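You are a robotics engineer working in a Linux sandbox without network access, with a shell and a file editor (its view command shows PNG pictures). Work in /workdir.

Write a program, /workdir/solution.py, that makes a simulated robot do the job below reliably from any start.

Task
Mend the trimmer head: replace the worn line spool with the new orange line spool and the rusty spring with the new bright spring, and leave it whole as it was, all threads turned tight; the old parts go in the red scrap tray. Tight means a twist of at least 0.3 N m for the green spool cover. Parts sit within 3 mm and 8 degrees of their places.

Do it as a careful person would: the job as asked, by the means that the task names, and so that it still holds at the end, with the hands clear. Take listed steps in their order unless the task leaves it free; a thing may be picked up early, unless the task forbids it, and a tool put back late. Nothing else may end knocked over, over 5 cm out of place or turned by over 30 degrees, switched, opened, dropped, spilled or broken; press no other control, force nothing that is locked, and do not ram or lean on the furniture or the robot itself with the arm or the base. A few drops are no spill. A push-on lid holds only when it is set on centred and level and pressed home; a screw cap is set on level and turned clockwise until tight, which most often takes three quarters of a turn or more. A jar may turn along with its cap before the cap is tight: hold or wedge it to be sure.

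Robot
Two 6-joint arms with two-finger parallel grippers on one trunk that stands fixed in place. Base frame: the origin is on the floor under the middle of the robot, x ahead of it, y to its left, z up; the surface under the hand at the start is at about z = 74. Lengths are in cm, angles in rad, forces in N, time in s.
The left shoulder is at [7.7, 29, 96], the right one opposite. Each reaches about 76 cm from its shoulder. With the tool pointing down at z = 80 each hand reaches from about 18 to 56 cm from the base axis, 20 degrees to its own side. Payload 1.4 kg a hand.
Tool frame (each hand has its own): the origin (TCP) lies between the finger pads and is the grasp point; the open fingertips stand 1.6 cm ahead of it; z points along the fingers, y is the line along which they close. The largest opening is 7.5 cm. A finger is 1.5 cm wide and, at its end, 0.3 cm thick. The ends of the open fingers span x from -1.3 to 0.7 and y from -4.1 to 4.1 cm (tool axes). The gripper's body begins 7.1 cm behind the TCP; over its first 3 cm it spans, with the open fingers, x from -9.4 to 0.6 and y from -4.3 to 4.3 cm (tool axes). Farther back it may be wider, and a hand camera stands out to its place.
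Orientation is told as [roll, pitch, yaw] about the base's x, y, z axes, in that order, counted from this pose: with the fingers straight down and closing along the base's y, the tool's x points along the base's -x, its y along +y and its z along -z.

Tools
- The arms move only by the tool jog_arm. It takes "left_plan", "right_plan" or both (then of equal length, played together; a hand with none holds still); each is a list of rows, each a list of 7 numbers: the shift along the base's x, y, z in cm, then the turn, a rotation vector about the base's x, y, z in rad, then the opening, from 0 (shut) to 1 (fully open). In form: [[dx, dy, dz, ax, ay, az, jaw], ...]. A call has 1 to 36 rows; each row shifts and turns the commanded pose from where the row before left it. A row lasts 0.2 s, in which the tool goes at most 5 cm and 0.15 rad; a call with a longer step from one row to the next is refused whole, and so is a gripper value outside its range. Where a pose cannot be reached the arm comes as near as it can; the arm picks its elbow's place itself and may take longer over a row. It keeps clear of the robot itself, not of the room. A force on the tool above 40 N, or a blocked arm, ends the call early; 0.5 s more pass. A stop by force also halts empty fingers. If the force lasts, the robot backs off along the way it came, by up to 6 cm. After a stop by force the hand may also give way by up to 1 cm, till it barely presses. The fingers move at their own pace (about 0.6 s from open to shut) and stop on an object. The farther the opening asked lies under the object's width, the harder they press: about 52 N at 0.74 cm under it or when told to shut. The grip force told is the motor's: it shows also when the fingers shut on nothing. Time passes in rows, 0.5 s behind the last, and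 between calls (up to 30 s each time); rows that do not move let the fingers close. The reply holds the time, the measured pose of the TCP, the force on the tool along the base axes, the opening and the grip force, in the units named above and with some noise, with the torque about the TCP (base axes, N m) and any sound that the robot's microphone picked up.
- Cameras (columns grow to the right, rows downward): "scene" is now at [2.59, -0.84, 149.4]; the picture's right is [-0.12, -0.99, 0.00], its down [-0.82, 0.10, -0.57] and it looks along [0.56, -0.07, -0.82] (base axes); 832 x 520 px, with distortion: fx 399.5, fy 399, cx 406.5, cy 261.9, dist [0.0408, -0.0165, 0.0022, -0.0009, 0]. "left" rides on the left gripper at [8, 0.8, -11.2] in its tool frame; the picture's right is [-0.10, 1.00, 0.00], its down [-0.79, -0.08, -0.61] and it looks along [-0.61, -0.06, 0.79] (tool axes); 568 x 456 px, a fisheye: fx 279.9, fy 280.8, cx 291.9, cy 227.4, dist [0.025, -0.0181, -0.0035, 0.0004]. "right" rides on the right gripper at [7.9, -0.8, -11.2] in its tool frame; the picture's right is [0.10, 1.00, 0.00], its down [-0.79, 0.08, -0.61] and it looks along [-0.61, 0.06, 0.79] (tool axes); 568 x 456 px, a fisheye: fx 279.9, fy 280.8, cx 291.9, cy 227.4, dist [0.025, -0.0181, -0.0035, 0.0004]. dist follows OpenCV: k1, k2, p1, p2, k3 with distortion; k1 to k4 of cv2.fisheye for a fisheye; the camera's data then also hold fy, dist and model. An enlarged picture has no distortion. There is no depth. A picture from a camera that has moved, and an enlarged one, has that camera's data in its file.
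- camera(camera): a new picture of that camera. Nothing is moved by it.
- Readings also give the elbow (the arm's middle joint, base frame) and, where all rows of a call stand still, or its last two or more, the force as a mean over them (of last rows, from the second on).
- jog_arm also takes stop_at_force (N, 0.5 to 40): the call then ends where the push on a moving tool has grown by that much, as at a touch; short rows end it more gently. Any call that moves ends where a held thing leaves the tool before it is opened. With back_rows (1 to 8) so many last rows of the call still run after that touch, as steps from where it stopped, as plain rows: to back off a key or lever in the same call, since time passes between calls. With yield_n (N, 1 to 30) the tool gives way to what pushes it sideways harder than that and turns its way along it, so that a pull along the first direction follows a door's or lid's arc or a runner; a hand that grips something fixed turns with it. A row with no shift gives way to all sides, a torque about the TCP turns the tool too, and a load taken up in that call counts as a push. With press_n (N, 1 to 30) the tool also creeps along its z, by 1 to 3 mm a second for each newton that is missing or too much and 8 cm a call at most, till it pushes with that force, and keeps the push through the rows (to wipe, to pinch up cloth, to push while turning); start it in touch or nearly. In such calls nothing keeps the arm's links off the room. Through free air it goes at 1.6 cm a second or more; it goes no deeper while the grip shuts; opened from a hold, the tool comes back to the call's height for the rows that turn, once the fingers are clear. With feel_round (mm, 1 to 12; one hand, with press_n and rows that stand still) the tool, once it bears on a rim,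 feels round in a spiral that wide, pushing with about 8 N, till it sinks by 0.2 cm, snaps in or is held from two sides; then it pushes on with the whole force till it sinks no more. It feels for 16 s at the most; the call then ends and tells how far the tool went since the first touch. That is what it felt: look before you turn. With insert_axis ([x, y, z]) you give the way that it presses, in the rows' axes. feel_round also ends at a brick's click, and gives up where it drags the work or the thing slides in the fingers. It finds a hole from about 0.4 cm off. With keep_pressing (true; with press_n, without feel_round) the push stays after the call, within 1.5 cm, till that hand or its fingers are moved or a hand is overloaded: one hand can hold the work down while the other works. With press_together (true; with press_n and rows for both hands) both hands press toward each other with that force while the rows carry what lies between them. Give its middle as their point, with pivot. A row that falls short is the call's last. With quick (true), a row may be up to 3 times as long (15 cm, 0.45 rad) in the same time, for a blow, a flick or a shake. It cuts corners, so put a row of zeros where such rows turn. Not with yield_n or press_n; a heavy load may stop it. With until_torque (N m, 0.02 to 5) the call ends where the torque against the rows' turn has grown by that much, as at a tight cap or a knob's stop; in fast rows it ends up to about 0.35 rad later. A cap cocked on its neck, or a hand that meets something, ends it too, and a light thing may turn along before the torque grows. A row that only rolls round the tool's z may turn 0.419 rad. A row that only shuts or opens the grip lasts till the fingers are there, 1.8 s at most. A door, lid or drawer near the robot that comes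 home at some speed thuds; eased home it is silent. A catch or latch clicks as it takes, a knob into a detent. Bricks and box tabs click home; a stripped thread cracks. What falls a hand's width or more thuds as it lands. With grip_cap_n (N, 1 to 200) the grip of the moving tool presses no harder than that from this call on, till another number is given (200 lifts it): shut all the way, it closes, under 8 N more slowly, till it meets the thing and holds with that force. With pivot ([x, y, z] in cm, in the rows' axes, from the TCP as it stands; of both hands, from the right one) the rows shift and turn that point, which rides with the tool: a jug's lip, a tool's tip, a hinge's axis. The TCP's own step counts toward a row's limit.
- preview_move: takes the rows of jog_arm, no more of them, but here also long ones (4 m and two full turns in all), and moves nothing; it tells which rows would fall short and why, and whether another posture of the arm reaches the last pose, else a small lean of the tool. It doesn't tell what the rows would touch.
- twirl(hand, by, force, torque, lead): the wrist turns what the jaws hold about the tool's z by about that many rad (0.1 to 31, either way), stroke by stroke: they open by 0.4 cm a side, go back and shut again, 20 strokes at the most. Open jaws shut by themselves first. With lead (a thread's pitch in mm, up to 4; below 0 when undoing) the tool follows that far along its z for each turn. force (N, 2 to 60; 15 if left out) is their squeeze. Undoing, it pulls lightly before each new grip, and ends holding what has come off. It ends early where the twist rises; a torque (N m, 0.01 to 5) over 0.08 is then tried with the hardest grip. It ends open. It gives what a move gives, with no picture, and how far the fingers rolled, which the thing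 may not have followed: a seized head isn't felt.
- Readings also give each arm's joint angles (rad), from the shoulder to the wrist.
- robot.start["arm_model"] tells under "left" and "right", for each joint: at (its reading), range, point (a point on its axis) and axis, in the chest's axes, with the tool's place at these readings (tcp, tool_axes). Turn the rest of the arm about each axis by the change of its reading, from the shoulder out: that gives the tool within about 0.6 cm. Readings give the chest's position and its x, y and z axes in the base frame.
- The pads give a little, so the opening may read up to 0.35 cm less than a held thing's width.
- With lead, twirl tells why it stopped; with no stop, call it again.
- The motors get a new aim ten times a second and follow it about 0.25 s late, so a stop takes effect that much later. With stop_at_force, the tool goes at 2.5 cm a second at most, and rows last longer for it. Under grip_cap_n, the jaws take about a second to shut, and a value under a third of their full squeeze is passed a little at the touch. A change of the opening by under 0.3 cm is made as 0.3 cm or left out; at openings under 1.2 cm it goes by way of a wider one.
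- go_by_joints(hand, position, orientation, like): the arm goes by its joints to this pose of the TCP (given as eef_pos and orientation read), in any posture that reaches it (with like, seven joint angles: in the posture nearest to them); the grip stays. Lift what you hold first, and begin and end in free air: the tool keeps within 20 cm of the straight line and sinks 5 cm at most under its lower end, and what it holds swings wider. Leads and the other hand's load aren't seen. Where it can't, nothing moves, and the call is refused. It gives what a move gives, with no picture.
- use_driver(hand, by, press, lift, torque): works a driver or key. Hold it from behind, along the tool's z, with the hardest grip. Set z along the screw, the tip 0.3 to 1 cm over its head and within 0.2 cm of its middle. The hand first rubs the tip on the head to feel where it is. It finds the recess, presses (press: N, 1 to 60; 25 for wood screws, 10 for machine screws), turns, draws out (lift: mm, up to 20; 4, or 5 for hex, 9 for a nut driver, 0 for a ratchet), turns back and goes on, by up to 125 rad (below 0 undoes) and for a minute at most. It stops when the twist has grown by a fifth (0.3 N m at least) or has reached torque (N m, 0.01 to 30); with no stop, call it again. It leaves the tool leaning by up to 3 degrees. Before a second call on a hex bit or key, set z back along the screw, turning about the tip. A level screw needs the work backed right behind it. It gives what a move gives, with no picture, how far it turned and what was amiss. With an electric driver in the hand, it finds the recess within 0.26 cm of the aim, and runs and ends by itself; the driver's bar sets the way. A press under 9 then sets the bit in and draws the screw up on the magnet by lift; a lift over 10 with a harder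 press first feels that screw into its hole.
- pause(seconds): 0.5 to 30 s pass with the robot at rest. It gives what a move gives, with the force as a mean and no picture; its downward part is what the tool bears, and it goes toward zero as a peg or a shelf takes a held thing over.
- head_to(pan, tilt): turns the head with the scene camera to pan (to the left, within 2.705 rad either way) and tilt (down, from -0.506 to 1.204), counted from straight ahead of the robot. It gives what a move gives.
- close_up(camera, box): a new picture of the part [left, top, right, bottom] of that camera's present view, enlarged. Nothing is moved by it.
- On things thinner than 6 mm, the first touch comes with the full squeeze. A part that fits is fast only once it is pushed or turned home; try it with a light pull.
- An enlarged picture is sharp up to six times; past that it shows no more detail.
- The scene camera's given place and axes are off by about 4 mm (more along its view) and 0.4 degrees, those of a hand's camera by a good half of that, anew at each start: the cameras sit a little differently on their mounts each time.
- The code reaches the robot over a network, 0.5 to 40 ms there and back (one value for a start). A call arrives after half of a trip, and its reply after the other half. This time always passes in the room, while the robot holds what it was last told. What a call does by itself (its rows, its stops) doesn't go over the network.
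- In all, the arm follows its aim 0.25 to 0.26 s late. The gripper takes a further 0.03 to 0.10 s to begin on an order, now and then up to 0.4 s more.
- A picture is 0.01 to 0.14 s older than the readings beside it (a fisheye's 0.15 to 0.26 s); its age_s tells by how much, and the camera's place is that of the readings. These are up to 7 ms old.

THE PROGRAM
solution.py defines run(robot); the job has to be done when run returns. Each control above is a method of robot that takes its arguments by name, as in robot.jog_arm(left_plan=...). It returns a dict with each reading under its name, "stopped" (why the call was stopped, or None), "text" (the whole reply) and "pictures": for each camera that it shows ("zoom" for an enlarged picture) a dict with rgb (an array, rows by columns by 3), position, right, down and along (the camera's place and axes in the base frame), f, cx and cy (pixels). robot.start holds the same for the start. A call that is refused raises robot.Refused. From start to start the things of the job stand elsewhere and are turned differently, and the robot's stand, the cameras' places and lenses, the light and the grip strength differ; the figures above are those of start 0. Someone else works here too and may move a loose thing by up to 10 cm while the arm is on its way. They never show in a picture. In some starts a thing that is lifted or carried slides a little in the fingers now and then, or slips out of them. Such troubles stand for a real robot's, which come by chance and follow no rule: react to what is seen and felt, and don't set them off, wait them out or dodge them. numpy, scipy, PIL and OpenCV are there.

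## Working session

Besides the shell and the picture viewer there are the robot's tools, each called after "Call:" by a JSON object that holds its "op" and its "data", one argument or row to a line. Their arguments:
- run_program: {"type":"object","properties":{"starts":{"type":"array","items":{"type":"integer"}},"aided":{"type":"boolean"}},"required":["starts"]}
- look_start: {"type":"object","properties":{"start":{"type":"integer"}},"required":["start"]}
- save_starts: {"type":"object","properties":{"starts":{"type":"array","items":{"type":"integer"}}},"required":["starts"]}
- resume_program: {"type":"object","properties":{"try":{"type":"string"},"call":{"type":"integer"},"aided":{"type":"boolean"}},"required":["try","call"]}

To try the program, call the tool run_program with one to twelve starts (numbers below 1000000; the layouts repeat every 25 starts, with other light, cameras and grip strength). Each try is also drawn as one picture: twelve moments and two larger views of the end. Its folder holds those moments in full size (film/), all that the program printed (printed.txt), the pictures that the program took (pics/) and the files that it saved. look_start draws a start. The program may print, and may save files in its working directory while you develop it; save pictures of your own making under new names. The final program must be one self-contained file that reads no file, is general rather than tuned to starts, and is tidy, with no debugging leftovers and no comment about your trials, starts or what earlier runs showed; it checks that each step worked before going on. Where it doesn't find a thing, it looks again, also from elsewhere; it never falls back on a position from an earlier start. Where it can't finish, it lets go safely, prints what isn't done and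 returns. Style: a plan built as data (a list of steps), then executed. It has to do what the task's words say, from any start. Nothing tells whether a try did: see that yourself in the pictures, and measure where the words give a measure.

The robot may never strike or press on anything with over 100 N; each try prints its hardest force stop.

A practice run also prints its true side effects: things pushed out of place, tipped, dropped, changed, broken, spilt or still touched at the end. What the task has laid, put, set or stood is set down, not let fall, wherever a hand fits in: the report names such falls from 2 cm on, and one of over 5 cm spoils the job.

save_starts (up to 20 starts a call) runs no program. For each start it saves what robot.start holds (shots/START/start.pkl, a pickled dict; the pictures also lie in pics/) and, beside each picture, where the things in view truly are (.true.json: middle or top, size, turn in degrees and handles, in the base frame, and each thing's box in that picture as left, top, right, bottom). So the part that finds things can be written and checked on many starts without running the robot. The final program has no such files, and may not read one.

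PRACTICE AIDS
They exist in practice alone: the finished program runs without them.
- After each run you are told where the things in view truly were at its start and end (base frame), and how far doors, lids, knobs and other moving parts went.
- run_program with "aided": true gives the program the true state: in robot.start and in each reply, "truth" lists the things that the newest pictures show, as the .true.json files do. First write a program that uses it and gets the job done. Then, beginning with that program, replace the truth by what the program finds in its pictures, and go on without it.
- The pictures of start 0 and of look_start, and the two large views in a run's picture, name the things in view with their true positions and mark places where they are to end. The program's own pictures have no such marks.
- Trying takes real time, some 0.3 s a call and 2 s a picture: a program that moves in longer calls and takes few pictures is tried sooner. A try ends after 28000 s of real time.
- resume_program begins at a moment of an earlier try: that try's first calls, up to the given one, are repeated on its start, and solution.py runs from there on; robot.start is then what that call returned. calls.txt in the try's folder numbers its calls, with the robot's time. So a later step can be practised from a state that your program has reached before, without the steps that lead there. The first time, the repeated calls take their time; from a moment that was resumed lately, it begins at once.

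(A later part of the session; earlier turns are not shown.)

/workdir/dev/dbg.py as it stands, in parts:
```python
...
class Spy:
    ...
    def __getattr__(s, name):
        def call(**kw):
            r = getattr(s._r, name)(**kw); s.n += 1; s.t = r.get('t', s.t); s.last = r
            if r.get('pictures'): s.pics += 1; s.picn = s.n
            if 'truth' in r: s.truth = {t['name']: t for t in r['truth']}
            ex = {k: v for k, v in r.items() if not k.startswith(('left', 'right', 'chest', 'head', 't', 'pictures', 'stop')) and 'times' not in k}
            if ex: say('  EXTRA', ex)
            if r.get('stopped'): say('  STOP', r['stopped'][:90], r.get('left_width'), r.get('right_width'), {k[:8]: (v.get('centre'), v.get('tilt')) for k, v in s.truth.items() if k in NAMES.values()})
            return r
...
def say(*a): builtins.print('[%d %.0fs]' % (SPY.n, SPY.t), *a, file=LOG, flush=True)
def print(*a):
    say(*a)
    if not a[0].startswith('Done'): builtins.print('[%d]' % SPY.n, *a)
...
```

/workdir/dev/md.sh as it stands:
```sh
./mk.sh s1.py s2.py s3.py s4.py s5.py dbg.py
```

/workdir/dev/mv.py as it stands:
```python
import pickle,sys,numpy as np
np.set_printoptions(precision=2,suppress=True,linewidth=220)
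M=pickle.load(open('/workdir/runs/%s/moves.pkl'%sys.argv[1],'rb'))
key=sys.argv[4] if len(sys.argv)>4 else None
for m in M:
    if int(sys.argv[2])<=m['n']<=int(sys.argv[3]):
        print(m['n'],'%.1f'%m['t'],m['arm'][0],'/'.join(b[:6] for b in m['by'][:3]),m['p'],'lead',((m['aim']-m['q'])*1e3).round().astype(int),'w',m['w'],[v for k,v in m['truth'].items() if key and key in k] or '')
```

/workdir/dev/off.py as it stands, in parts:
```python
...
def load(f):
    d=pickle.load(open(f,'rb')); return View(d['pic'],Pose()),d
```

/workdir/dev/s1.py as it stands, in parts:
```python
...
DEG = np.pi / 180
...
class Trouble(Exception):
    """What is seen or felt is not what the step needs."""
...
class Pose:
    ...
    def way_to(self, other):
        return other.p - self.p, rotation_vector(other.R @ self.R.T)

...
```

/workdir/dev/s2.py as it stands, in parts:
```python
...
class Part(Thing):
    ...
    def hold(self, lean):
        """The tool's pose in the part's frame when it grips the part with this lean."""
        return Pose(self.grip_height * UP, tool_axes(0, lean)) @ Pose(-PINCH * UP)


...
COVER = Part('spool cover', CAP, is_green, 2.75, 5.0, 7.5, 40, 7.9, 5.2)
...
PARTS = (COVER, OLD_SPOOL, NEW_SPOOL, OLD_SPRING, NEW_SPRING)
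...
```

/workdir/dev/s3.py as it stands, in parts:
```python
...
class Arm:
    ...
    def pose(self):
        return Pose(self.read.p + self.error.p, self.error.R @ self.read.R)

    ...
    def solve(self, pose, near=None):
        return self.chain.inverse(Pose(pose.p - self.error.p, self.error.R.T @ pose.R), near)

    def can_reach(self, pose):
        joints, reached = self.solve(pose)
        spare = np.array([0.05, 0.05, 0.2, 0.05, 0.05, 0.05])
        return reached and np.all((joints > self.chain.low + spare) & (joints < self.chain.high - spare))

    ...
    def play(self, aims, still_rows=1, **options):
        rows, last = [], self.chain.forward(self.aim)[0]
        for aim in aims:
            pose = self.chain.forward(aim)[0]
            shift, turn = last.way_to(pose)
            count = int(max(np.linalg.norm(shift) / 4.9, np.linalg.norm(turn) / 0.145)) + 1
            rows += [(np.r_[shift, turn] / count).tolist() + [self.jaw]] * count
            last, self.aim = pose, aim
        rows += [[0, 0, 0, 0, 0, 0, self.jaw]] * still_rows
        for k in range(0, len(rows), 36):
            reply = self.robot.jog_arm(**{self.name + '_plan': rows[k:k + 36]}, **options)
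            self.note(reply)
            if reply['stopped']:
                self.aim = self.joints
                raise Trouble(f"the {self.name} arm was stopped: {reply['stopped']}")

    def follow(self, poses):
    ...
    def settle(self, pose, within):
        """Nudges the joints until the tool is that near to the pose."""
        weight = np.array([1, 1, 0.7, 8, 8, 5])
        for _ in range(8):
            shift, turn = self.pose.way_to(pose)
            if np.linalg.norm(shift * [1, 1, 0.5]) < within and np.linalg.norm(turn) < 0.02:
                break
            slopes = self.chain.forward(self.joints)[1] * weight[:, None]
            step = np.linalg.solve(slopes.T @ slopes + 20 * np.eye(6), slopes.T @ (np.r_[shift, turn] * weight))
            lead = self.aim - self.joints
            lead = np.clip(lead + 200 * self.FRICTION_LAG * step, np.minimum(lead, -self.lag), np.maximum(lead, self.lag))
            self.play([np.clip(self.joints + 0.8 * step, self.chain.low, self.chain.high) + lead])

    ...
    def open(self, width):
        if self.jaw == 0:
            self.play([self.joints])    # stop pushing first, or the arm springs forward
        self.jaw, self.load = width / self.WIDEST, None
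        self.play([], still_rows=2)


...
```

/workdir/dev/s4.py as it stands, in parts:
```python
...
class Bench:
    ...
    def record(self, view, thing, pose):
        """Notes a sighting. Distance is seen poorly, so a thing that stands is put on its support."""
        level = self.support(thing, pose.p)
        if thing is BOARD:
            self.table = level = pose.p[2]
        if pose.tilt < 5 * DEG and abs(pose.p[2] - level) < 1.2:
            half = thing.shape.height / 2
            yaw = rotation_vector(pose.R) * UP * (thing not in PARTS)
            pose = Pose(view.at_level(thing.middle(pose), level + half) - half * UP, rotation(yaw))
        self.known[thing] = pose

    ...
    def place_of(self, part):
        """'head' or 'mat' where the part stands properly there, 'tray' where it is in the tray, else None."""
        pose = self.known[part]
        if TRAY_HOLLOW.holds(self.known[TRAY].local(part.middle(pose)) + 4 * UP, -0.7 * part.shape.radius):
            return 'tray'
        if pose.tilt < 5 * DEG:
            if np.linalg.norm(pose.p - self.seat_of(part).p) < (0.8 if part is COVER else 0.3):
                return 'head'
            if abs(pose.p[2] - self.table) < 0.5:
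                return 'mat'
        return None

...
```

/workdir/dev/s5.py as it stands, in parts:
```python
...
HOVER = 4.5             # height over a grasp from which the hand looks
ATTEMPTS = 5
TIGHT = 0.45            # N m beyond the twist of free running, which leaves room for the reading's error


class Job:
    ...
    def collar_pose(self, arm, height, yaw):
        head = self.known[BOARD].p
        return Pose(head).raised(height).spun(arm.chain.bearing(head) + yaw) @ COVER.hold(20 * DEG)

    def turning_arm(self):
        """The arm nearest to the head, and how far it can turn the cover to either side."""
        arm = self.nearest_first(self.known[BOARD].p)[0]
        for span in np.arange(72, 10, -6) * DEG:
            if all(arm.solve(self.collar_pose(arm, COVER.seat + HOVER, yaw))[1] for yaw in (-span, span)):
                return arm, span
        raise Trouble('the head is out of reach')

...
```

```bash
cd /workdir && python3 - <<'E'
import pickle,numpy as np
np.set_printoptions(precision=1,suppress=True,linewidth=220)
def show(run,a,b):
    M=pickle.load(open('/workdir/runs/%s/moves.pkl'%run,'rb')); last={}
    for m in M:
        p=last.get(m['arm']); last[m['arm']]=m
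        if p and a<=m['n']<=b:
            f=lambda v:' '.join('%4d'%x for x in np.round(v*1e3))
            print(m['n'],m['by'][0][:6],'daim',f(m['aim']-p['aim']),'| dq',f(m['q']-p['q']),'| lead',f(m['aim']-m['q']),'| dp',(m['read']-p['read'])*10)
show('022_start14',255,267); print(); show('022_start13',324,335); print(); show('022_start13',247,268)
E
```

```text
256 follow daim   25   22   77 -104   45    4 | dq    6   24   34  -67   16    5 | lead   10   28   22  -21   16    9 | dp [  1.5   0.6 -17.6]
257 settle daim   -1    1   -1    1    0   -2 | dq    0    0    1   -3    2    0 | lead    9   29   20  -17   14    6 | dp [ 0.5 -0.1 -0.3]
258 settle daim   -1    0    1   -1    1   -2 | dq    1    2    1   -1    2    1 | lead    7   27   20  -16   13    3 | dp [-0.4  0.1 -1.2]
259 settle daim   -3  -12    1    0    0   -3 | dq   -1   -1   10   -6    5   -1 | lead    5   17   11  -11    8    1 | dp [-1.5 -1.6 -2. ]
260 settle daim    0  -20  -16    1   -9   -1 | dq    0    0   -1    0   -2    0 | lead    5   -2   -4  -10    2    0 | dp [0.5 0.4 0.5]
261 settle daim    0  -17  -12    2   -5   -1 | dq    1    0  -11    1    0   -1 | lead    4  -19   -5   -8   -4    0 | dp [3.3 1.3 2.9]
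262 settle daim   -3   -6   15   11   -6    0 | dq   -1   -1    1    0   -4    1 | lead    2  -25   10    2   -7   -1 | dp [-0.2  0.1  0.2]
263 settle daim   -1   -2   11   10    0   -2 | dq    0   -2    5   -2   -1   -2 | lead    1  -24   16   13   -6   -1 | dp [-1.2 -0.2 -0.6]
264 settle daim   -2    3    2    3    1    0 | dq    0    1    9    2    1    2 | lead    0  -23    9   14   -6   -2 | dp [-3.5 -1.2 -2.8]
265 carrie daim    0    0    0    0    0    0 | dq    0    0    1    0    0    0 | lead    0  -22    9   14   -6   -2 | dp [-0.1  0.   0. ]
267 carrie daim    0    0    0    0    0    0 | dq    0    0    1    0    0    0 | lead    0  -22    8   15   -6   -2 | dp [-0.1  0.   0. ]

324 carrie daim    0    0    0    0    0    0 | dq    0    0   -1    0   -1   -1 | lead    7  -19  -23   -2    2   12 | dp [ 0.1 -0.3  0.2]
326 settle daim    1  -12   15    9   -2    2 | dq    0  -10   -4    3   -1    1 | lead    7  -21   -5    4    1   13 | dp [ 0.5 -1.   7.3]
327 settle daim    0   51   24    2    0    1 | dq    1    4    6    1    0    6 | lead    6   26   14    5    1    9 | dp [-1.9  0.7 -4.8]
328 settle daim   -2    6    2   -5    2   -5 | dq    0   -1   12   -3    1   -1 | lead    4   33    4    3    2    4 | dp [-1.4  1.6 -3.6]
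329 settle daim   -2    1  -11  -14    0   -4 | dq    0    0   -3    0    0    0 | lead    3   34   -4  -11    1    1 | dp [ 0.7 -0.3  1.2]
330 settle daim   -1    2   -5   -5    0   -3 | dq    0    0    1  -10    1    1 | lead    2   36  -10   -6    0   -3 | dp [ 1.4 -1.2  0.9]
331 settle daim   -1    1    6    9   -1   -4 | dq   -2    3   -5    4   -3   -1 | lead    2   34    1   -1    2   -6 | dp [ 0.5  0.4 -0.3]
332 settle daim    2   -2   10    8    3   -3 | dq    2   -1   13   -1    2    0 | lead    3   32   -2    7    3   -9 | dp [-2.7  1.4 -4.6]
333 settle daim   -1  -16  -15   -7    1   -1 | dq   -3   -4    5   -4   -1   -7 | lead    4   21  -22    4    5   -3 | dp [1.2 1.2 1. ]
334 follow daim    7   44  110 -132    7   18 | dq    5   23   74 -106    3    3 | lead    6   41   15  -22    9   11 | dp [ -0.6  -2.9 -28. ]
335 open daim   -6  -41  -15   22   -9  -11 | dq   -2   -3    0    0   -2   -2 | lead    2    3    0    0    2    2 | dp [1.  0.8 1.4]

248 follow daim  -18  -77  148  -95   61  -35 | dq  -11  -14  114  -95   26  -21 | lead   -8  -39   24  -19   17   -9 | dp [ -5.9 -13.7 -22. ]
249 settle daim   -1   -1   -2    5    0    1 | dq   -1   -4   -1    0    2    0 | lead   -8  -36   23  -13   15   -8 | dp [ 1.1 -0.3  2.1]
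250 settle daim    0   -3    2    3    1    1 | dq    1   -5    2   -1   11    0 | lead   -9  -34   24  -10    5   -7 | dp [ 0.8 -1.3  1.8]
251 settle daim    0    2    2    0  -15    4 | dq   -1   -2   10   -3   -4   -1 | lead   -8  -29   16   -7   -6   -2 | dp [-2.1 -0.6 -1.5]
252 settle daim    1    1  -10   -5   -8    4 | dq    0    1   -2    1   -1    0 | lead   -7  -29    9  -13  -13    2 | dp [0.2 0.3 0.1]
253 settle daim    1   -1   -6   -3   -2    4 | dq    0   -4   -1   -9   -1    2 | lead   -6  -26    4   -8  -14    4 | dp [2.8 1.4 2.5]
254 settle daim    1   16   10   13   -1    2 | dq    0    1    0    2   -2    0 | lead   -5  -10   14    3  -13    6 | dp [-0.5  0.2 -0.2]
255 settle daim    0   15    6    9    0    1 | dq    1    1   -1    2    2    1 | lead   -5    4   22   10  -15    6 | dp [-0.3 -0.1 -0.1]
256 settle daim   -1   14    2    6   -1    0 | dq   -1    0    9    0   -2    0 | lead   -6   18   15   15  -14    7 | dp [-2.7 -0.9 -2.3]
257 carrie daim    0    0    0    0    0    0 | dq    0    0    1   -1    0    0 | lead   -6   19   14   16  -14    7 | dp [-0.1 -0.1 -0.1]
259 carrie daim    0    0    0    0    0    0 | dq    0    0    1   -1    0    0 | lead   -6   19   13   17  -14    7 | dp [-0.1 -0.1 -0.1]
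261 settle daim   -5   13  -29    4   -1   -2 | dq    0    2   -3    4    0    0 | lead  -10   30  -13   17  -14    5 | dp [-0.2 -0.2 -0.2]
262 settle daim   -3    2  -12    3   -1   -2 | dq   -2    2   -8    3   -2    0 | lead  -10   30  -16   17  -13    3 | dp [ 1.8 -0.1  1.1]
263 settle daim   -1    2   -5    4    1   -2 | dq   -3    0   -1    0    0    0 | lead   -9   32  -20   21  -13    1 | dp [ 1.  -1.   0.5]
264 settle daim    3    2   -2    4    0   -3 | dq    0    4  -15   13    0   -1 | lead   -6   30   -7   12  -12   -1 | dp [1.  0.5 1.7]
265 settle daim    3    3   11    5    0   -2 | dq    0    5    5    5    0    1 | lead   -4   28    0   13  -12   -4 | dp [-3.2 -0.9 -3.5]
266 settle daim    1   -6   -8   -5    0   -3 | dq    0    1   -1    1    0   -2 | lead   -2   21   -7    6  -11   -5 | dp [0.1 0.2 0.1]
267 settle daim    1   -7   -6   -6    1   -1 | dq    1   -2    2   -2    0    0 | lead   -2   16  -15    3  -10   -7 | dp [0.1 0.3 0.3]
268 settle daim    0   -2   -6   -3    1   -2 | dq   -1    2   -9    2    0   -1 | lead   -2   11  -11   -2  -10   -8 | dp [2.1 0.5 1.3]
```

```bash
cd /workdir && python3 dev/mv.py 022_start14 309 314 orange | sed 's/  */ /g'; for s in 4 8 13 14; do echo == $s; grep -h ' hold' runs/022_start$s/log.txt | grep -v Trouble | sed 's/  */ /g; s/hold//; s/^\[\([0-9]*\) [0-9]*s\]/\1/' | tr '\n' ';'; echo; done
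cp solution.py dev/keep.py; cat > solution.py <<'E'
import numpy as np
def run(robot):
    def show(tag,r): print(tag,r['t'],r['left_eef_pos'],r['left_orientation'],r['left_joint angles'],r['stopped'],'|',[l for l in r['text'].split('\n') if not l.startswith(('left_','right_','chest','head','t:'))], [k for k in r if not k.startswith(('left_','right_'))] if tag=='far' else '')
    show('up',robot.jog_arm(left_plan=[[0,3,2,0,0,0,1]]*5))
    show('far',robot.jog_arm(left_plan=[[2,0,0,0,0,0,1]]*14))
    show('still',robot.jog_arm(left_plan=[[0,0,0,0,0,0,1]]*3))
    r=robot.jog_arm(left_plan=[[-2,0,0,0,0,0,1]]*5+[[0,0,0,0,0,0,1]]*2); show('back',r)
    for k in range(2):
        r=robot.go_by_joints(hand='left',position=r['left_eef_pos'],orientation=r['left_orientation'],like=r['left_joint angles']); show('gbj',r)
    show('still',robot.jog_arm(left_plan=[[0,0,0,0,0,0,1]]*3))
E
```

```text
309 475.8 r settle/pick/bring [55.44 3.47 79.42] lead [ 4 37 -21 -3 6 -13] w 6.0 [([55.1, 3.8, 76.9], -108.0, 0)]
310 478.1 r grip/pick/bring [55.46 3.46 79.42] lead [ 4 37 -20 -4 8 -9] w 3.28 [([55.2, 3.7, 76.9], -108.0, 0)]
311 481.6 r follow/slide/go [55.25 3.24 81.92] lead [ 5 -33 -36 19 6 -8] w 3.28 [([54.9, 3.5, 79.2], -108.0, 1)]
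313 485.1 l let_go/carry_/run [ 20.02 46.93 101.05] lead [ 0 -2 3 1 -2 0] w 7.5 [([55.5, 2.4, 76.9], -114.0, 0)]
314 486.1 r let_go/carry_/run [54.97 3.06 84.56] lead [ 0 -5 11 -5 1 0] w 0.02 [([55.5, 2.4, 76.9], -114.0, 0)]
== 4
130  [-0.14 0.01 3.15] lean 20.5 5.09;168  [-0.55 0.18 4.67] lean 38.2 3.31;210  [-0.49 0.13 2.43] lean 35.5 1.79;250  [-0.32 -0. 2.27] lean 19.8 1.81;263  [-0.33 -0.02 2.25] lean 19.8 1.81;292  [-0.23 -0.02 4.9 ] lean 21.6 3.28;301  [-0.24 -0. 4.9 ] lean 21.9 3.28;328  [-0.13 0.02 3.26] lean 20.2 5.09;340  [-0.12 -0.03 3.29] lean 20.2 5.09;
== 8
146  [-0.21 0.12 3.21] lean 19.4 5.07;184  [-0.3 0.11 4.83] lean 26.4 3.27;
== 13
132  [-0.28 -0.21 3.18] lean 21.2 4.99;168  [-0.07 -0.29 4.86] lean 19.9 3.3;210  [-0.3 -0.25 2.32] lean 20.9 1.8;247  [-0.25 -0.24 2.15] lean 20.3 1.79;260  [-0.24 -0.27 2.17] lean 19.8 1.79;300  [-0.32 -0.03 5.13] lean 38.4 3.26;313  [-0.31 -0.02 5.11] lean 37.7 3.26;325  [-0.29 -0.02 5.11] lean 37.8 3.26;368  [-0.25 -0.24 3.42] lean 19.8 4.98;373  [-0.24 -0.28 3.4 ] lean 19.8 4.98;
== 14
142  [-0.26 0.31 3.12] lean 20.0 5.02;182  [-0.34 0.2 4.93] lean 20.1 3.28;220  [-0.15 0.17 2.12] lean 21.3 1.78;255  [-0.37 0.21 2.24] lean 20.3 1.8;268  [-0.34 0.21 2.21] lean 20.4 1.8;278  [-0.32 0.21 2.22] lean 20.6 1.8;287  [-0.36 0.21 2.25] lean 20.0 1.8;339  [-0.27 0.19 5.1 ] lean 29.8 3.28;352  [-0.28 0.22 5.09] lean 29.9 3.28;361  [-0.25 0.19 5.69] lean 30.9 3.24;367  [-0.3 0.19 5.67] lean 31.0 3.24;399  [-0.31 0.25 3.25] lean 19.9 4.94;407  [-0.3 0.25 3.25] lean 19.9 4.94;
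```

Call:
{"op": "run_program", "data": {
  "starts": [0],
  "aided": true
}}

```text
start 0: the program ran to its end; ended at 8 s after 7 calls; force stops 0; side effects: none; picture: runs/023_start0/film.png
truly, at the start (base frame, cm): bright spring middle [48.6, 27.4, 75.4], turned 79.0 degrees; orange line spool middle [62.1, 15.1, 76.9], turned 174.0 degrees; green spool cover middle [51.0, 3.0, 80.2], turned -90.0 degrees; worn line spool middle [51.0, 3.0, 80.1], turned -90.0 degrees; trimmer scrap top [54.5, -35.0, 74.4], turned -90.0 degrees; red scrap tray middle [54.5, -35.0, 75.5], turned -90.0 degrees
truly, at the end (base frame, cm): bright spring middle [48.6, 27.4, 75.4], turned 79.0 degrees; orange line spool middle [62.1, 15.1, 76.9], turned 174.0 degrees; green spool cover middle [51.0, 3.0, 80.2], turned -90.0 degrees; worn line spool middle [51.0, 3.0, 80.1], turned -90.0 degrees; trimmer scrap top [54.5, -35.0, 74.4], turned -90.0 degrees; red scrap tray middle [54.5, -35.0, 75.5], turned -90.0 degrees
up 1.2 [31.46, 19.28, 102.54] [0.007, 0.0, 0.005] [0.347, 0.188, 0.0, 1.436, 1.517, 1.578, 0.353] None | ['left hand out of reach, approached as far as the arm can: row 3 (row 3: joint 4 at its end (1 is at the shoulder); short by 2.0 cm and 0.0 rad)', "left joints allow a turn about the tool's z of: [2.443, -1.745]"] 
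far 2.1 [32.95, 19.49, 103.0] [0.0, -0.023, -0.003] [0.326, 0.225, 0.0, 1.37, 1.524, 1.578, 0.323] None | ['left hand out of reach, approached as far as the arm can: row 2 (row 2: joint 4 at its end (1 is at the shoulder); short by 2.0 cm and 0.0 rad)', "left joints allow a turn about the tool's z of: [2.443, -1.745]"] ['stopped', 'text', 't', 'left hand out of reach, approached as far as the arm can', "left joints allow a turn about the tool's z of", 'chest position', 'chest axes', 'head pan, tilt', 'truth', 'pictures']
still 3.2 [32.95, 19.5, 103.01] [0.0, -0.023, -0.005] [0.326, 0.225, 0.0, 1.37, 1.524, 1.578, 0.323] None | ["left joints allow a turn about the tool's z of: [2.443, -1.745]"] 
back 5.1 [23.48, 19.68, 103.12] [0.0, -0.014, -0.014] [0.447, -0.106, 0.0, 1.719, 1.517, 1.576, 0.433] None | ["left joints allow a turn about the tool's z of: [2.094, -1.047]"] 
gbj 5.9 [23.49, 19.7, 103.11] [0.0, -0.014, -0.012] [0.445, -0.106, 0.0, 1.719, 1.517, 1.576, 0.433] None | [] 
gbj 6.6 [23.49, 19.7, 103.11] [0.0, -0.014, -0.012] [0.445, -0.106, 0.0, 1.719, 1.517, 1.576, 0.433] None | [] 
still 7.7 [23.49, 19.7, 103.11] [0.0, -0.014, -0.012] [0.445, -0.106, 0.0, 1.719, 1.517, 1.576, 0.433] None | ["left joints allow a turn about the tool's z of: [2.094, -1.047]"]
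```

```bash
cd /workdir/dev && cat > sub.py <<'E'
def sub(f,a,b):
    s=open(f).read(); assert s.count(a)==1,(f,a[:60],s.count(a)); open(f,'w').write(s.replace(a,b))
E
python3 - <<'E'
from sub import sub
sub('s3.py','''            if reply['stopped']:
                self.aim = self.joints
                raise Trouble(f"the {self.name} arm was stopped: {reply['stopped']}")
''','''            if reply['stopped'] or 'out of reach' in reply['text']:
                self.aim = self.joints
                raise Trouble(f"the {self.name} arm's move ended early: {reply['stopped'] or 'out of reach'}")
''')
sub('s3.py','''        """Nudges the joints until the tool is that near to the pose."""
        weight = np.array([1, 1, 0.7, 8, 8, 5])
        for _ in range(8):
            shift, turn = self.pose.way_to(pose)
            if np.linalg.norm(shift * [1, 1, 0.5]) < within and np.linalg.norm(turn) < 0.02:
''','''        """Nudges the joints until the tool is about that near to the pose. They move in jerks, so it grows lenient."""
        weight = np.array([1, 1, 0.7, 8, 8, 5])
        for allowed in within + 0.015 * np.arange(12):
            shift, turn = self.pose.way_to(pose)
            if np.linalg.norm(shift * [1, 1, 0.5]) < allowed and np.linalg.norm(turn) < 0.025:
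''')
sub('s4.py','''        if pose.tilt < 5 * DEG and abs(pose.p[2] - level) < 1.2:
''','''        if thing not in PARTS or (pose.tilt < 5 * DEG and abs(pose.p[2] - level) < 1.5):
''')
sub('s4.py','''(0.8 if part is COVER else 0.3)''','''(0.8 if part is COVER else 0.45)''')
sub('s5.py','''            if all(arm.solve(self.collar_pose(arm, COVER.seat + HOVER, yaw))[1] for yaw in (-span, span)):
''','''            if all(arm.can_reach(self.collar_pose(arm, COVER.seat + HOVER, yaw)) for yaw in (-span, span)):
''')
s=open('s5.py').read(); s=s.replace("COVER.hold(20 * DEG)","TURNING_HOLD").replace("ATTEMPTS = 5\n","ATTEMPTS = 5\nTURNING_HOLD = COVER.hold(23 * DEG)\n"); open('s5.py','w').write(s)
sub('dbg.py',"            if ex: say('  EXTRA', ex)\n","""            ex = [l for l in r['text'].split('\\n') if not l.startswith(('left_', 'right_', 'chest', 'head', 't:', 'left joints', 'right joints')) and 'times;' not in l and '.png' not in l]
            if ex and not r.get('pictures'): say('  EXTRA', ex)
""")
sub('dbg.py',"say('  STOP', r['stopped'][:90],","say('  STOP', r['stopped'][:70].replace(';', ','),")
E
./md.sh && timeout 60 python3 -c "exec(open('/workdir/solution.py').read())" && rm -f log.txt && echo ok
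```

```text
ok
```

Call:
{"op": "run_program", "data": {
  "starts": [1,2,3,5,6,7,8,9,10,11,12,15],
  "aided": true
}}

```text
start 1: the program ran to its end; ended at 785 s after 503 calls; force stops 0; side effects: none; picture: runs/024_start1/film.png
truly, at the start (base frame, cm): bright spring middle [45.1, 21.1, 75.4], turned -151.0 degrees; orange line spool middle [43.1, 29.8, 76.9], turned -113.0 degrees; green spool cover middle [51.0, 3.0, 80.2], turned -90.0 degrees; worn line spool middle [51.0, 3.0, 80.1], turned -90.0 degrees; trimmer scrap top [54.5, -35.0, 74.4], turned -90.0 degrees
truly, at the end (base frame, cm): bright spring middle [51.0, 3.0, 78.6], turned -168.0 degrees; orange line spool middle [51.0, 3.0, 80.1], turned -149.0 degrees; green spool cover middle [51.0, 3.0, 80.2], turned -89.0 degrees; worn line spool middle [53.9, -32.0, 77.3], turned -128.0 degrees; rusty spring middle [56.9, -40.0, 75.8], turned -134.0 degrees; trimmer scrap top [54.5, -35.0, 74.4], turned -90.0 degrees; red scrap tray middle [54.5, -35.0, 75.5], turned -90.0 degrees
[503] real 702s, cpu 35s, pics 97

start 2: the program ran to its end; ended at 865 s after 542 calls; force stops 0; side effects: none; picture: runs/024_start2/film.png
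truly, at the start (base frame, cm): bright spring middle [44.1, 13.5, 75.4], turned 8.0 degrees; orange line spool middle [50.5, 36.5, 76.9], turned -77.0 degrees; green spool cover middle [51.0, 3.0, 80.2], turned -90.0 degrees; worn line spool middle [51.0, 3.0, 80.1], turned -90.0 degrees; trimmer scrap top [54.5, -35.0, 74.4], turned -90.0 degrees
truly, at the end (base frame, cm): bright spring middle [50.9, 3.0, 78.6], turned 0.0 degrees; orange line spool middle [51.0, 3.0, 80.1], turned -117.0 degrees; green spool cover middle [51.0, 3.0, 80.2], turned -46.0 degrees; worn line spool middle [54.0, -32.2, 77.3], turned -134.0 degrees; rusty spring middle [56.9, -40.1, 75.8], turned -137.0 degrees; trimmer scrap top [54.5, -35.0, 74.4], turned -90.0 degrees; red scrap tray middle [54.5, -35.0, 75.5], turned -90.0 degrees
[33] Trouble in "unscrew the cover and set it aside": the cover does not sit square on the head
[511] Trouble in "set the cover on and screw it tight": something holds the left hand back
[542] real 763s, cpu 31s, pics 100

start 3: the program ran to its end; ended at 902 s after 600 calls; force stops 0; side effects: none; picture: runs/024_start3/film.png
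truly, at the start (base frame, cm): bright spring middle [51.3, 22.0, 75.4], turned 81.0 degrees; orange line spool middle [45.8, 29.6, 76.9], turned -85.0 degrees; green spool cover middle [51.0, 3.0, 80.2], turned -90.0 degrees; worn line spool middle [51.0, 3.0, 80.1], turned -90.0 degrees; trimmer scrap top [54.5, -35.0, 74.4], turned -90.0 degrees
truly, at the end (base frame, cm): bright spring middle [50.9, 3.0, 78.6], turned 61.0 degrees; orange line spool middle [51.0, 3.0, 80.1], turned -116.0 degrees; green spool cover middle [51.0, 3.0, 80.2], turned -89.0 degrees; worn line spool middle [54.1, -32.0, 77.3], turned -125.0 degrees; rusty spring middle [53.2, -39.8, 75.8], turned -138.0 degrees; trimmer scrap top [54.5, -35.0, 74.4], turned -90.0 degrees; red scrap tray middle [54.5, -35.0, 75.5], turned -90.0 degrees
[558] Trouble in "set the cover on and screw it tight": something holds the left hand back
[600] real 804s, cpu 33s, pics 106

start 5: the program ran to its end; ended at 857 s after 545 calls; force stops 0; side effects: none; picture: runs/024_start5/film.png
truly, at the start (base frame, cm): orange line spool middle [42.0, 16.5, 76.9], turned 169.0 degrees; green spool cover middle [51.0, 3.0, 80.2], turned -90.0 degrees; worn line spool middle [51.0, 3.0, 80.1], turned -90.0 degrees; trimmer scrap top [54.5, -35.0, 74.4], turned -90.0 degrees
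truly, at the end (base frame, cm): bright spring middle [51.1, 3.0, 78.6], turned 120.0 degrees; orange line spool middle [51.0, 3.0, 80.1], turned 158.0 degrees; green spool cover middle [51.0, 3.0, 80.2], turned -72.0 degrees; worn line spool middle [54.1, -31.8, 77.3], turned -129.0 degrees; rusty spring middle [52.8, -40.0, 75.8], turned -141.0 degrees; trimmer scrap top [54.5, -35.0, 74.4], turned -90.0 degrees; red scrap tray middle [54.5, -35.0, 75.5], turned -90.0 degrees
[482] Trouble in "set the cover on and screw it tight": something holds the left hand back
[514] Trouble in "set the cover on and screw it tight": something holds the left hand back
[545] real 750s, cpu 31s, pics 97

start 6: the program ran to its end; ended at 796 s after 516 calls; force stops 0; side effects: none; picture: runs/024_start6/film.png
truly, at the start (base frame, cm): bright spring middle [54.5, 13.4, 75.4], turned -54.0 degrees; orange line spool middle [55.4, 27.1, 76.9], turned -1.0 degrees; green spool cover middle [51.0, -7.0, 80.2], turned -90.0 degrees; worn line spool middle [51.0, -7.0, 80.1], turned -90.0 degrees; trimmer scrap top [54.5, -45.0, 74.4], turned -90.0 degrees
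truly, at the end (base frame, cm): bright spring middle [51.0, -7.1, 78.6], turned -79.0 degrees; orange line spool middle [51.0, -7.1, 80.1], turned -34.0 degrees; green spool cover middle [51.0, -7.0, 80.2], turned -155.0 degrees; worn line spool middle [53.9, -41.7, 77.3], turned -131.0 degrees; rusty spring middle [52.4, -50.0, 75.8], turned -143.0 degrees; trimmer scrap top [54.5, -45.0, 74.4], turned -90.0 degrees; red scrap tray middle [54.5, -45.0, 75.5], turned -90.0 degrees
[112] Trouble in "unscrew the cover and set it aside": something holds the right hand back
[516] real 707s, cpu 35s, pics 102

start 7: the program ran to its end; ended at 874 s after 561 calls; force stops 0; side effects: none; picture: runs/024_start7/film.png
truly, at the start (base frame, cm): bright spring middle [58.3, 29.4, 75.4], turned 130.0 degrees; orange line spool middle [35.1, 37.0, 76.9], turned -112.0 degrees; green spool cover middle [51.0, 3.0, 80.2], turned -90.0 degrees; worn line spool middle [51.0, 3.0, 80.1], turned -90.0 degrees; trimmer scrap top [54.5, -35.0, 74.4], turned -90.0 degrees
truly, at the end (base frame, cm): orange line spool middle [51.0, 3.1, 80.1], turned -157.0 degrees; green spool cover middle [51.0, 3.0, 80.2], turned -51.0 degrees; worn line spool middle [53.8, -32.3, 77.3], turned -127.0 degrees; rusty spring middle [56.7, -40.1, 75.8], turned -136.0 degrees; trimmer scrap top [54.5, -35.0, 74.4], turned -90.0 degrees; red scrap tray middle [54.5, -35.0, 75.5], turned -90.0 degrees
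[49] Trouble in "unscrew the cover and set it aside": something holds the left hand back
[266] Trouble in "set the bright spring on its post": the left hand does not see the bright spring where it was
[459] Trouble in "set the cover on and screw it tight": something holds the left hand back
[561] real 767s, cpu 37s, pics 108

start 8: the program ran to its end; ended at 831 s after 516 calls; force stops 0; side effects: none; picture: runs/024_start8/film.png
truly, at the start (base frame, cm): bright spring middle [45.5, 16.7, 75.4], turned -89.0 degrees; orange line spool middle [72.1, 34.7, 76.9], turned -40.0 degrees; green spool cover middle [51.0, 3.0, 80.2], turned -90.0 degrees; worn line spool middle [51.0, 3.0, 80.1], turned -90.0 degrees; trimmer scrap top [54.5, -35.0, 74.4], turned -90.0 degrees; red scrap tray middle [54.5, -35.0, 75.5], turned -90.0 degrees
truly, at the end (base frame, cm): bright spring middle [51.0, 2.9, 78.6], turned -102.0 degrees; orange line spool middle [51.0, 3.0, 80.1], turned -72.0 degrees; green spool cover middle [51.0, 3.0, 80.2], turned -108.0 degrees; worn line spool middle [54.0, -32.0, 77.3], turned -127.0 degrees; rusty spring middle [52.8, -40.0, 75.8], turned -137.0 degrees; trimmer scrap top [54.5, -35.0, 74.4], turned -90.0 degrees; red scrap tray middle [54.5, -35.0, 75.5], turned -90.0 degrees
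[274] Trouble in "set the orange spool over the spring": the left hand does not see the orange spool where it was
[464] Trouble in "set the cover on and screw it tight": something holds the left hand back
[516] real 737s, cpu 36s, pics 100

start 9: the program ran to its end; ended at 745 s after 455 calls; force stops 0; side effects: none; picture: runs/024_start9/film.png
truly, at the start (base frame, cm): bright spring middle [50.0, 46.2, 75.4], turned 130.0 degrees; orange line spool middle [36.3, 19.2, 76.9], turned -44.0 degrees; green spool cover middle [51.0, 13.0, 80.2], turned -90.0 degrees; worn line spool middle [51.0, 13.0, 80.1], turned -90.0 degrees; trimmer scrap top [54.5, -25.0, 74.4], turned -90.0 degrees; red scrap tray middle [54.5, -25.0, 75.5], turned -90.0 degrees
truly, at the end (base frame, cm): orange line spool middle [51.0, 13.0, 80.1], turned -45.0 degrees; green spool cover middle [51.0, 13.0, 80.2], turned -27.0 degrees; worn line spool middle [54.1, -21.8, 77.3], turned -124.0 degrees; rusty spring middle [53.5, -30.0, 75.8], turned -135.0 degrees; trimmer scrap top [54.5, -25.0, 74.4], turned -90.0 degrees
[455] real 659s, cpu 30s, pics 90

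start 10: the program ran to its end; ended at 803 s after 506 calls; force stops 0; side effects: none; picture: runs/024_start10/film.png
truly, at the start (base frame, cm): bright spring middle [45.3, 31.9, 75.4], turned 120.0 degrees; orange line spool middle [36.9, 16.3, 76.9], turned 158.0 degrees; green spool cover middle [51.0, 3.0, 80.2], turned -90.0 degrees; worn line spool middle [51.0, 3.0, 80.1], turned -90.0 degrees; trimmer scrap top [54.5, -35.0, 74.4], turned -90.0 degrees
truly, at the end (base frame, cm): orange line spool middle [51.0, 2.9, 80.1], turned 150.0 degrees; green spool cover middle [51.0, 3.0, 80.2], turned -122.0 degrees; worn line spool middle [53.8, -31.7, 77.3], turned -126.0 degrees; rusty spring middle [52.5, -39.6, 75.8], turned -136.0 degrees; trimmer scrap top [54.5, -35.0, 74.4], turned -90.0 degrees; red scrap tray middle [54.5, -35.0, 75.5], turned -90.0 degrees
[386] Trouble in "set the cover on and screw it tight": something holds the left hand back
[506] real 703s, cpu 30s, pics 93

start 11: the program ran to its end; ended at 857 s after 564 calls; force stops 0; side effects: none; picture: runs/024_start11/film.png
truly, at the start (base frame, cm): bright spring middle [52.7, 16.9, 75.4], turned -69.0 degrees; orange line spool middle [50.5, 25.1, 76.9], turned 31.0 degrees; green spool cover middle [51.0, 3.0, 80.2], turned -90.0 degrees; worn line spool middle [51.0, 3.0, 80.1], turned -90.0 degrees; trimmer scrap top [54.5, -35.0, 74.4], turned -90.0 degrees
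truly, at the end (base frame, cm): bright spring middle [51.0, 3.0, 78.6], turned -81.0 degrees; orange line spool middle [51.0, 3.0, 80.1], turned 7.0 degrees; green spool cover middle [51.0, 3.0, 80.2], turned -53.0 degrees; worn line spool middle [54.1, -31.9, 77.3], turned -127.0 degrees; rusty spring middle [52.9, -39.8, 75.8], turned -143.0 degrees; trimmer scrap top [54.5, -35.0, 74.4], turned -90.0 degrees; red scrap tray middle [54.5, -35.0, 75.5], turned -90.0 degrees
[501] Trouble in "set the cover on and screw it tight": something holds the left hand back
[564] real 767s, cpu 32s, pics 106

start 12: the program ran to its end; ended at 805 s after 502 calls; force stops 0; side effects: none; picture: runs/024_start12/film.png
truly, at the start (base frame, cm): bright spring middle [53.5, 34.2, 75.4], turned -105.0 degrees; orange line spool middle [57.9, 24.9, 76.9], turned 53.0 degrees; green spool cover middle [51.0, 3.0, 80.2], turned -90.0 degrees; worn line spool middle [51.0, 3.0, 80.1], turned -90.0 degrees; trimmer scrap top [54.5, -35.0, 74.4], turned -90.0 degrees; red scrap tray middle [54.5, -35.0, 75.5], turned -90.0 degrees
truly, at the end (base frame, cm): orange line spool middle [51.0, 3.0, 80.1], turned 27.0 degrees; green spool cover middle [51.0, 3.0, 80.2], turned -25.0 degrees; worn line spool middle [53.7, -31.9, 77.3], turned -128.0 degrees; rusty spring middle [56.0, -40.0, 75.8], turned -137.0 degrees; trimmer scrap top [54.5, -35.0, 74.4], turned -90.0 degrees; red scrap tray middle [54.5, -35.0, 75.5], turned -90.0 degrees
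[94] Trouble in "unscrew the cover and set it aside": the left arm's move ended early: out of reach
[400] Trouble in "set the cover on and screw it tight": something holds the left hand back
[502] real 688s, cpu 31s, pics 98

start 15: the program ran to its end; ended at 795 s after 500 calls; force stops 0; side effects: none; picture: runs/024_start15/film.png
truly, at the start (base frame, cm): bright spring middle [30.1, 17.7, 75.4], turned 94.0 degrees; orange line spool middle [65.0, 29.5, 76.9], turned -96.0 degrees; green spool cover middle [51.0, 13.0, 80.2], turned -90.0 degrees; worn line spool middle [51.0, 13.0, 80.1], turned -90.0 degrees; trimmer scrap top [54.5, -25.0, 74.4], turned -90.0 degrees; red scrap tray middle [54.5, -25.0, 75.5], turned -90.0 degrees
truly, at the end (base frame, cm): bright spring middle [50.9, 13.0, 78.6], turned 99.0 degrees; orange line spool middle [51.0, 13.0, 80.1], turned -116.0 degrees; green spool cover middle [51.0, 13.0, 80.2], turned -17.0 degrees; worn line spool middle [54.1, -22.1, 77.3], turned -124.0 degrees; rusty spring middle [57.2, -30.1, 75.8], turned -136.0 degrees; trimmer scrap top [54.5, -25.0, 74.4], turned -90.0 degrees
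[221] Trouble in "set the bright spring on its post": the left arm's move ended early: out of reach
[276] Trouble in "set the orange spool over the spring": something holds the left hand back
[500] real 698s, cpu 36s, pics 101
```

```bash
cd /workdir; for x in "2 511" "3 558" "6 112" "7 49" "10 386" "12 94"; do set -- $x; echo == $1; python3 dev/mv.py 024_start$1 $(($2-5)) $2 cover | sed 's/  */ /g; s/follow\///' | cut -c1-150; done
```

```text
== 2
506 808.1 l turn_c/tighte [51.43 4.61 81.22] lead [-12 17 27 -19 -22 -54] w 5.12 [([51.0, 3.0, 80.2], -39.0, 0)]
507 809.4 l turn_c/tighte [51.5 4.6 81.16] lead [-11 12 34 -21 -19 -63] w 5.12 [([51.0, 3.0, 80.2], -42.0, 0)]
508 810.3 l open/tighte/carry_ [51.45 4.57 81.28] lead [ -1 -4 13 -13 -1 1] w 5.12 [([51.0, 3.0, 80.2], -42.0, 0)]
509 811.4 l open/tighte/carry_ [51.75 4.43 81.69] lead [ -1 -3 26 -14 -1 -1] w 7.5 [([51.0, 3.0, 80.2], -42.0, 0)]
510 813.4 l slide/go [52.29 4.23 86.16] lead [ 1 -16 45 -29 -1 2] w 7.5 [([51.0, 3.0, 80.2], -42.0, 0)]
511 814.3 l go/tighte/carry_ [52.53 4.14 87.03] lead [ 0 -7 47 -30 -1 -1] w 7.5 [([51.0, 3.0, 80.2], -42.0, 0)]
== 3
553 830.8 l turn_c/tighte [51.22 4.07 81.68] lead [ -6 18 24 -19 -5 -23] w 4.98 [([51.0, 3.0, 80.3], -11.0, 0)]
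554 832.5 l turn_c/tighte [51.28 4.12 81.68] lead [ -8 -1 61 -47 -8 -24] w 4.98 [([51.0, 3.0, 80.3], -23.0, 0)]
555 833.4 l open/tighte/carry_ [51.27 4.1 81.78] lead [ 0 -25 53 -44 1 6] w 4.98 [([51.0, 3.0, 80.3], -23.0, 0)]
556 834.5 l open/tighte/carry_ [51.24 4.1 81.82] lead [ 0 -26 56 -48 1 4] w 7.47 [([51.0, 3.0, 80.3], -23.0, 0)]
557 836.0 l slide/go [51.86 3.81 85.25] lead [ 0 -33 77 -44 2 5] w 7.47 [([51.0, 3.0, 80.3], -23.0, 0)]
558 837.0 l go/take_c/tighte [52.44 3.52 86.23] lead [ 0 -16 68 -28 1 1] w 7.47 [([51.0, 3.0, 80.3], -23.0, 0)]
== 6
107 186.5 r turn_c/unscre [51.22 -6.71 82.13] lead [-16 10 -1 -1 -33 -6] w 5.07 [([51.0, -7.0, 80.8], -134.0, 0)]
108 188.6 r turn_c/unscre [51.28 -6.78 82.14] lead [-18 7 11 -12 -34 6] w 5.07 [([51.0, -7.0, 80.8], -110.0, 0)]
109 190.8 r turn_c/unscre [51.43 -7.01 82.83] lead [ 0 1 45 -44 4 -11] w 5.08 [([51.1, -7.2, 81.5], -87.0, 3)]
110 193.3 r slide/unscre [51.74 -6.89 85.89] lead [ 1 -37 66 -53 5 -2] w 5.08 [([51.4, -7.0, 84.5], -87.0, 3)]
111 195.5 r slide/go [51.83 -6.87 89.83] lead [ 5 -30 89 -62 11 17] w 5.08 [([51.5, -7.0, 88.5], -87.0, 3)]
112 196.5 r go/unscre/take_o [52.18 -6.77 91.01] lead [ 1 -50 143 -86 0 1] w 5.08 [([51.9, -6.9, 89.7], -87.0, 4)]
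== 7
44 56.5 l turn_c/unscre [48.61 3.99 82.25] lead [ 11 14 -20 19 22 22] w 4.95 [([51.0, 3.0, 80.3], 54.0, 0)]
45 59.0 l slide/unscre [48.62 4.08 82.45] lead [ 9 -43 -28 35 7 -1] w 4.95 [([51.0, 3.0, 80.3], 54.0, 0)]
46 60.0 l open/unscre/take_o [48.61 4.04 82.26] lead [-1 -2 -4 5 0 -1] w 4.95 [([51.0, 3.0, 80.3], 54.0, 0)]
47 61.1 l open/unscre/take_o [48.45 4.16 82.74] lead [ -1 -3 19 -26 0 -2] w 7.46 [([51.0, 3.0, 80.3], 54.0, 0)]
48 62.6 l slide/go [48.66 4.07 85.8 ] lead [ 0 0 38 -31 0 0] w 7.46 [([51.0, 3.0, 80.3], 54.0, 0)]
49 63.5 l go/take_c/unscre [48.93 3.91 87.18] lead [ 1 2 49 -31 0 0] w 7.46 [([51.0, 3.0, 80.3], 54.0, 0)]
== 10
381 595.4 l turn_c/tighte [50.97 3.96 82.49] lead [-15 21 8 -9 -20 -8] w 4.99 [([51.0, 3.0, 80.7], 112.0, 0)]
382 596.9 l turn_c/tighte [51.01 3.93 82.47] lead [-16 13 25 -21 -22 -8] w 4.99 [([51.0, 3.0, 80.7], 100.0, 0)]
383 597.8 l open/tighte/carry_ [50.99 3.85 82.55] lead [-1 -4 11 -9 1 6] w 4.99 [([51.0, 3.0, 80.7], 100.0, 0)]
384 599.8 l open/tighte/carry_ [50.52 3.76 82.75] lead [ -3 -1 13 -27 12 3] w 7.49 [([51.0, 3.0, 80.7], 100.0, 0)]
385 601.3 l slide/go [51.2 3.52 85.85] lead [ -1 -8 58 -29 10 3] w 7.49 [([51.0, 3.0, 80.7], 100.0, 0)]
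386 602.2 l go/take_c/tighte [51.81 3.18 86.88] lead [ 0 -19 75 -30 0 0] w 7.49 [([51.0, 3.0, 80.7], 100.0, 0)]
== 12
89 148.1 l turn_c/unscre [50.38 3.27 81.8 ] lead [ 5 -38 23 -16 13 26] w 5.07 [([51.0, 3.0, 80.6], 55.0, 0)]
90 150.4 l turn_c/unscre [50.31 3.15 81.7 ] lead [ 8 5 9 -5 23 23] w 5.07 [([51.0, 3.0, 80.6], 79.0, 0)]
91 152.7 l turn_c/unscre [50.35 3.03 81.71] lead [ 13 0 24 -15 31 11] w 5.11 [([51.0, 3.0, 80.7], 103.0, 0)]
92 154.8 l turn_c/unscre [50.41 2.93 81.73] lead [ 10 -15 54 -31 23 10] w 5.11 [([51.0, 3.0, 80.7], 128.0, 0)]
93 157.4 l slide/unscre [50.51 2.89 81.88] lead [ 7 -78 141 -69 11 -1] w 5.14 [([51.0, 3.0, 80.7], 128.0, 0)]
```

```bash
cd /workdir && for s in 1 2 3 5 6 7 8 9 10 11 12 15; do echo -n "$s: "; grep -h 'release ' runs/024_start$s/log.txt | tail -1 | grep -o '\], [-0-9.]*,' | tr '\n' ' '; grep -h twists runs/024_start$s/log.txt | sed 's/  */ /g; s/.*twists//' | tail -1; done; grep -h EXTRA runs/024_*/log.txt | sed 's/.*EXTRA//' | cut -c1-200 | sort | uniq -c | sort -rn | head
```

```text
1: ], -96.0,  0.15 0.21 0.17 0.16 0.17 0.17 0.16 0.42 0.47 0.52 0.64 [51.43 3.31 81.24] ([51.0, 3.0, 80.2], -89.0, 0)
2: ], -46.0,  0.70 0.92 [50.69 3.64 81.48] ([51.0, 3.0, 80.2], -46.0, 0)
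3: ], -89.0,  0.14 0.18 0.17 0.37 0.47 0.54 0.61 0.70 0.71 0.62 0.74 1.17 [51.1 3.94 81.63] ([51.0, 3.0, 80.2], -89.0, 0)
5: ], -72.0,  0.99 [51.04 3.6 82.13] ([51.0, 3.0, 80.2], -72.0, 0)
6: ], -160.0,  0.18 0.16 0.18 0.22 0.19 0.18 0.17 0.15 0.21 0.27 0.49 0.57 0.67 [51.26 -5.5 81.65] ([51.0, -7.0, 80.2], -155.0, 0)
7: ], -59.0,  0.17 0.21 0.18 0.33 0.42 0.46 0.61 0.68 [49.95 3.78 81.78] ([51.0, 3.0, 80.2], -51.0, 0)
8: ], -108.0,  0.66 [51.11 4.03 81.73] ([51.0, 3.0, 80.2], -108.0, 0)
9: ], -32.0,  0.15 0.20 0.17 0.20 0.18 0.24 0.19 0.20 0.21 0.37 0.38 0.48 0.53 0.58 0.69 [52.01 13.57 81.23] ([51.0, 13.0, 80.2], -27.0, 0)
10: ], -126.0,  0.16 0.13 0.29 0.39 0.47 0.52 0.59 0.69 [50.6 3.83 82.09] ([51.0, 3.0, 80.2], -122.0, 0)
11: ], -60.0,  0.18 0.17 0.20 0.16 0.21 0.16 0.28 0.29 0.43 0.51 0.59 0.69 [50.95 2.5 81.96] ([51.0, 3.0, 80.2], -53.0, 0)
12: ], -33.0,  0.18 0.20 0.20 0.20 0.17 0.37 0.40 0.49 0.55 0.65 [50.25 3.88 81.12] ([51.0, 3.0, 80.2], -25.0, 0)
15: ], -21.0,  0.12 0.19 0.17 0.18 0.18 0.21 0.21 0.19 0.19 0.42 0.46 0.54 0.56 0.35 0.58 0.63 [51.69 13.92 81.06] ([51.0, 13.0, 80.2], -17.0, 0)
      1  ['left hand out of reach, approached as far as the arm can: row 1 (row 1: joint 4 at its end (1 is at the shoulder); short by 0.4 cm and 0.017 rad)']
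      1  ["left hand out of reach, approached as far as the arm can: row 10 (row 10: the arm would meet the robot's body; short by 0.4 cm and 0.017 rad)"]
```

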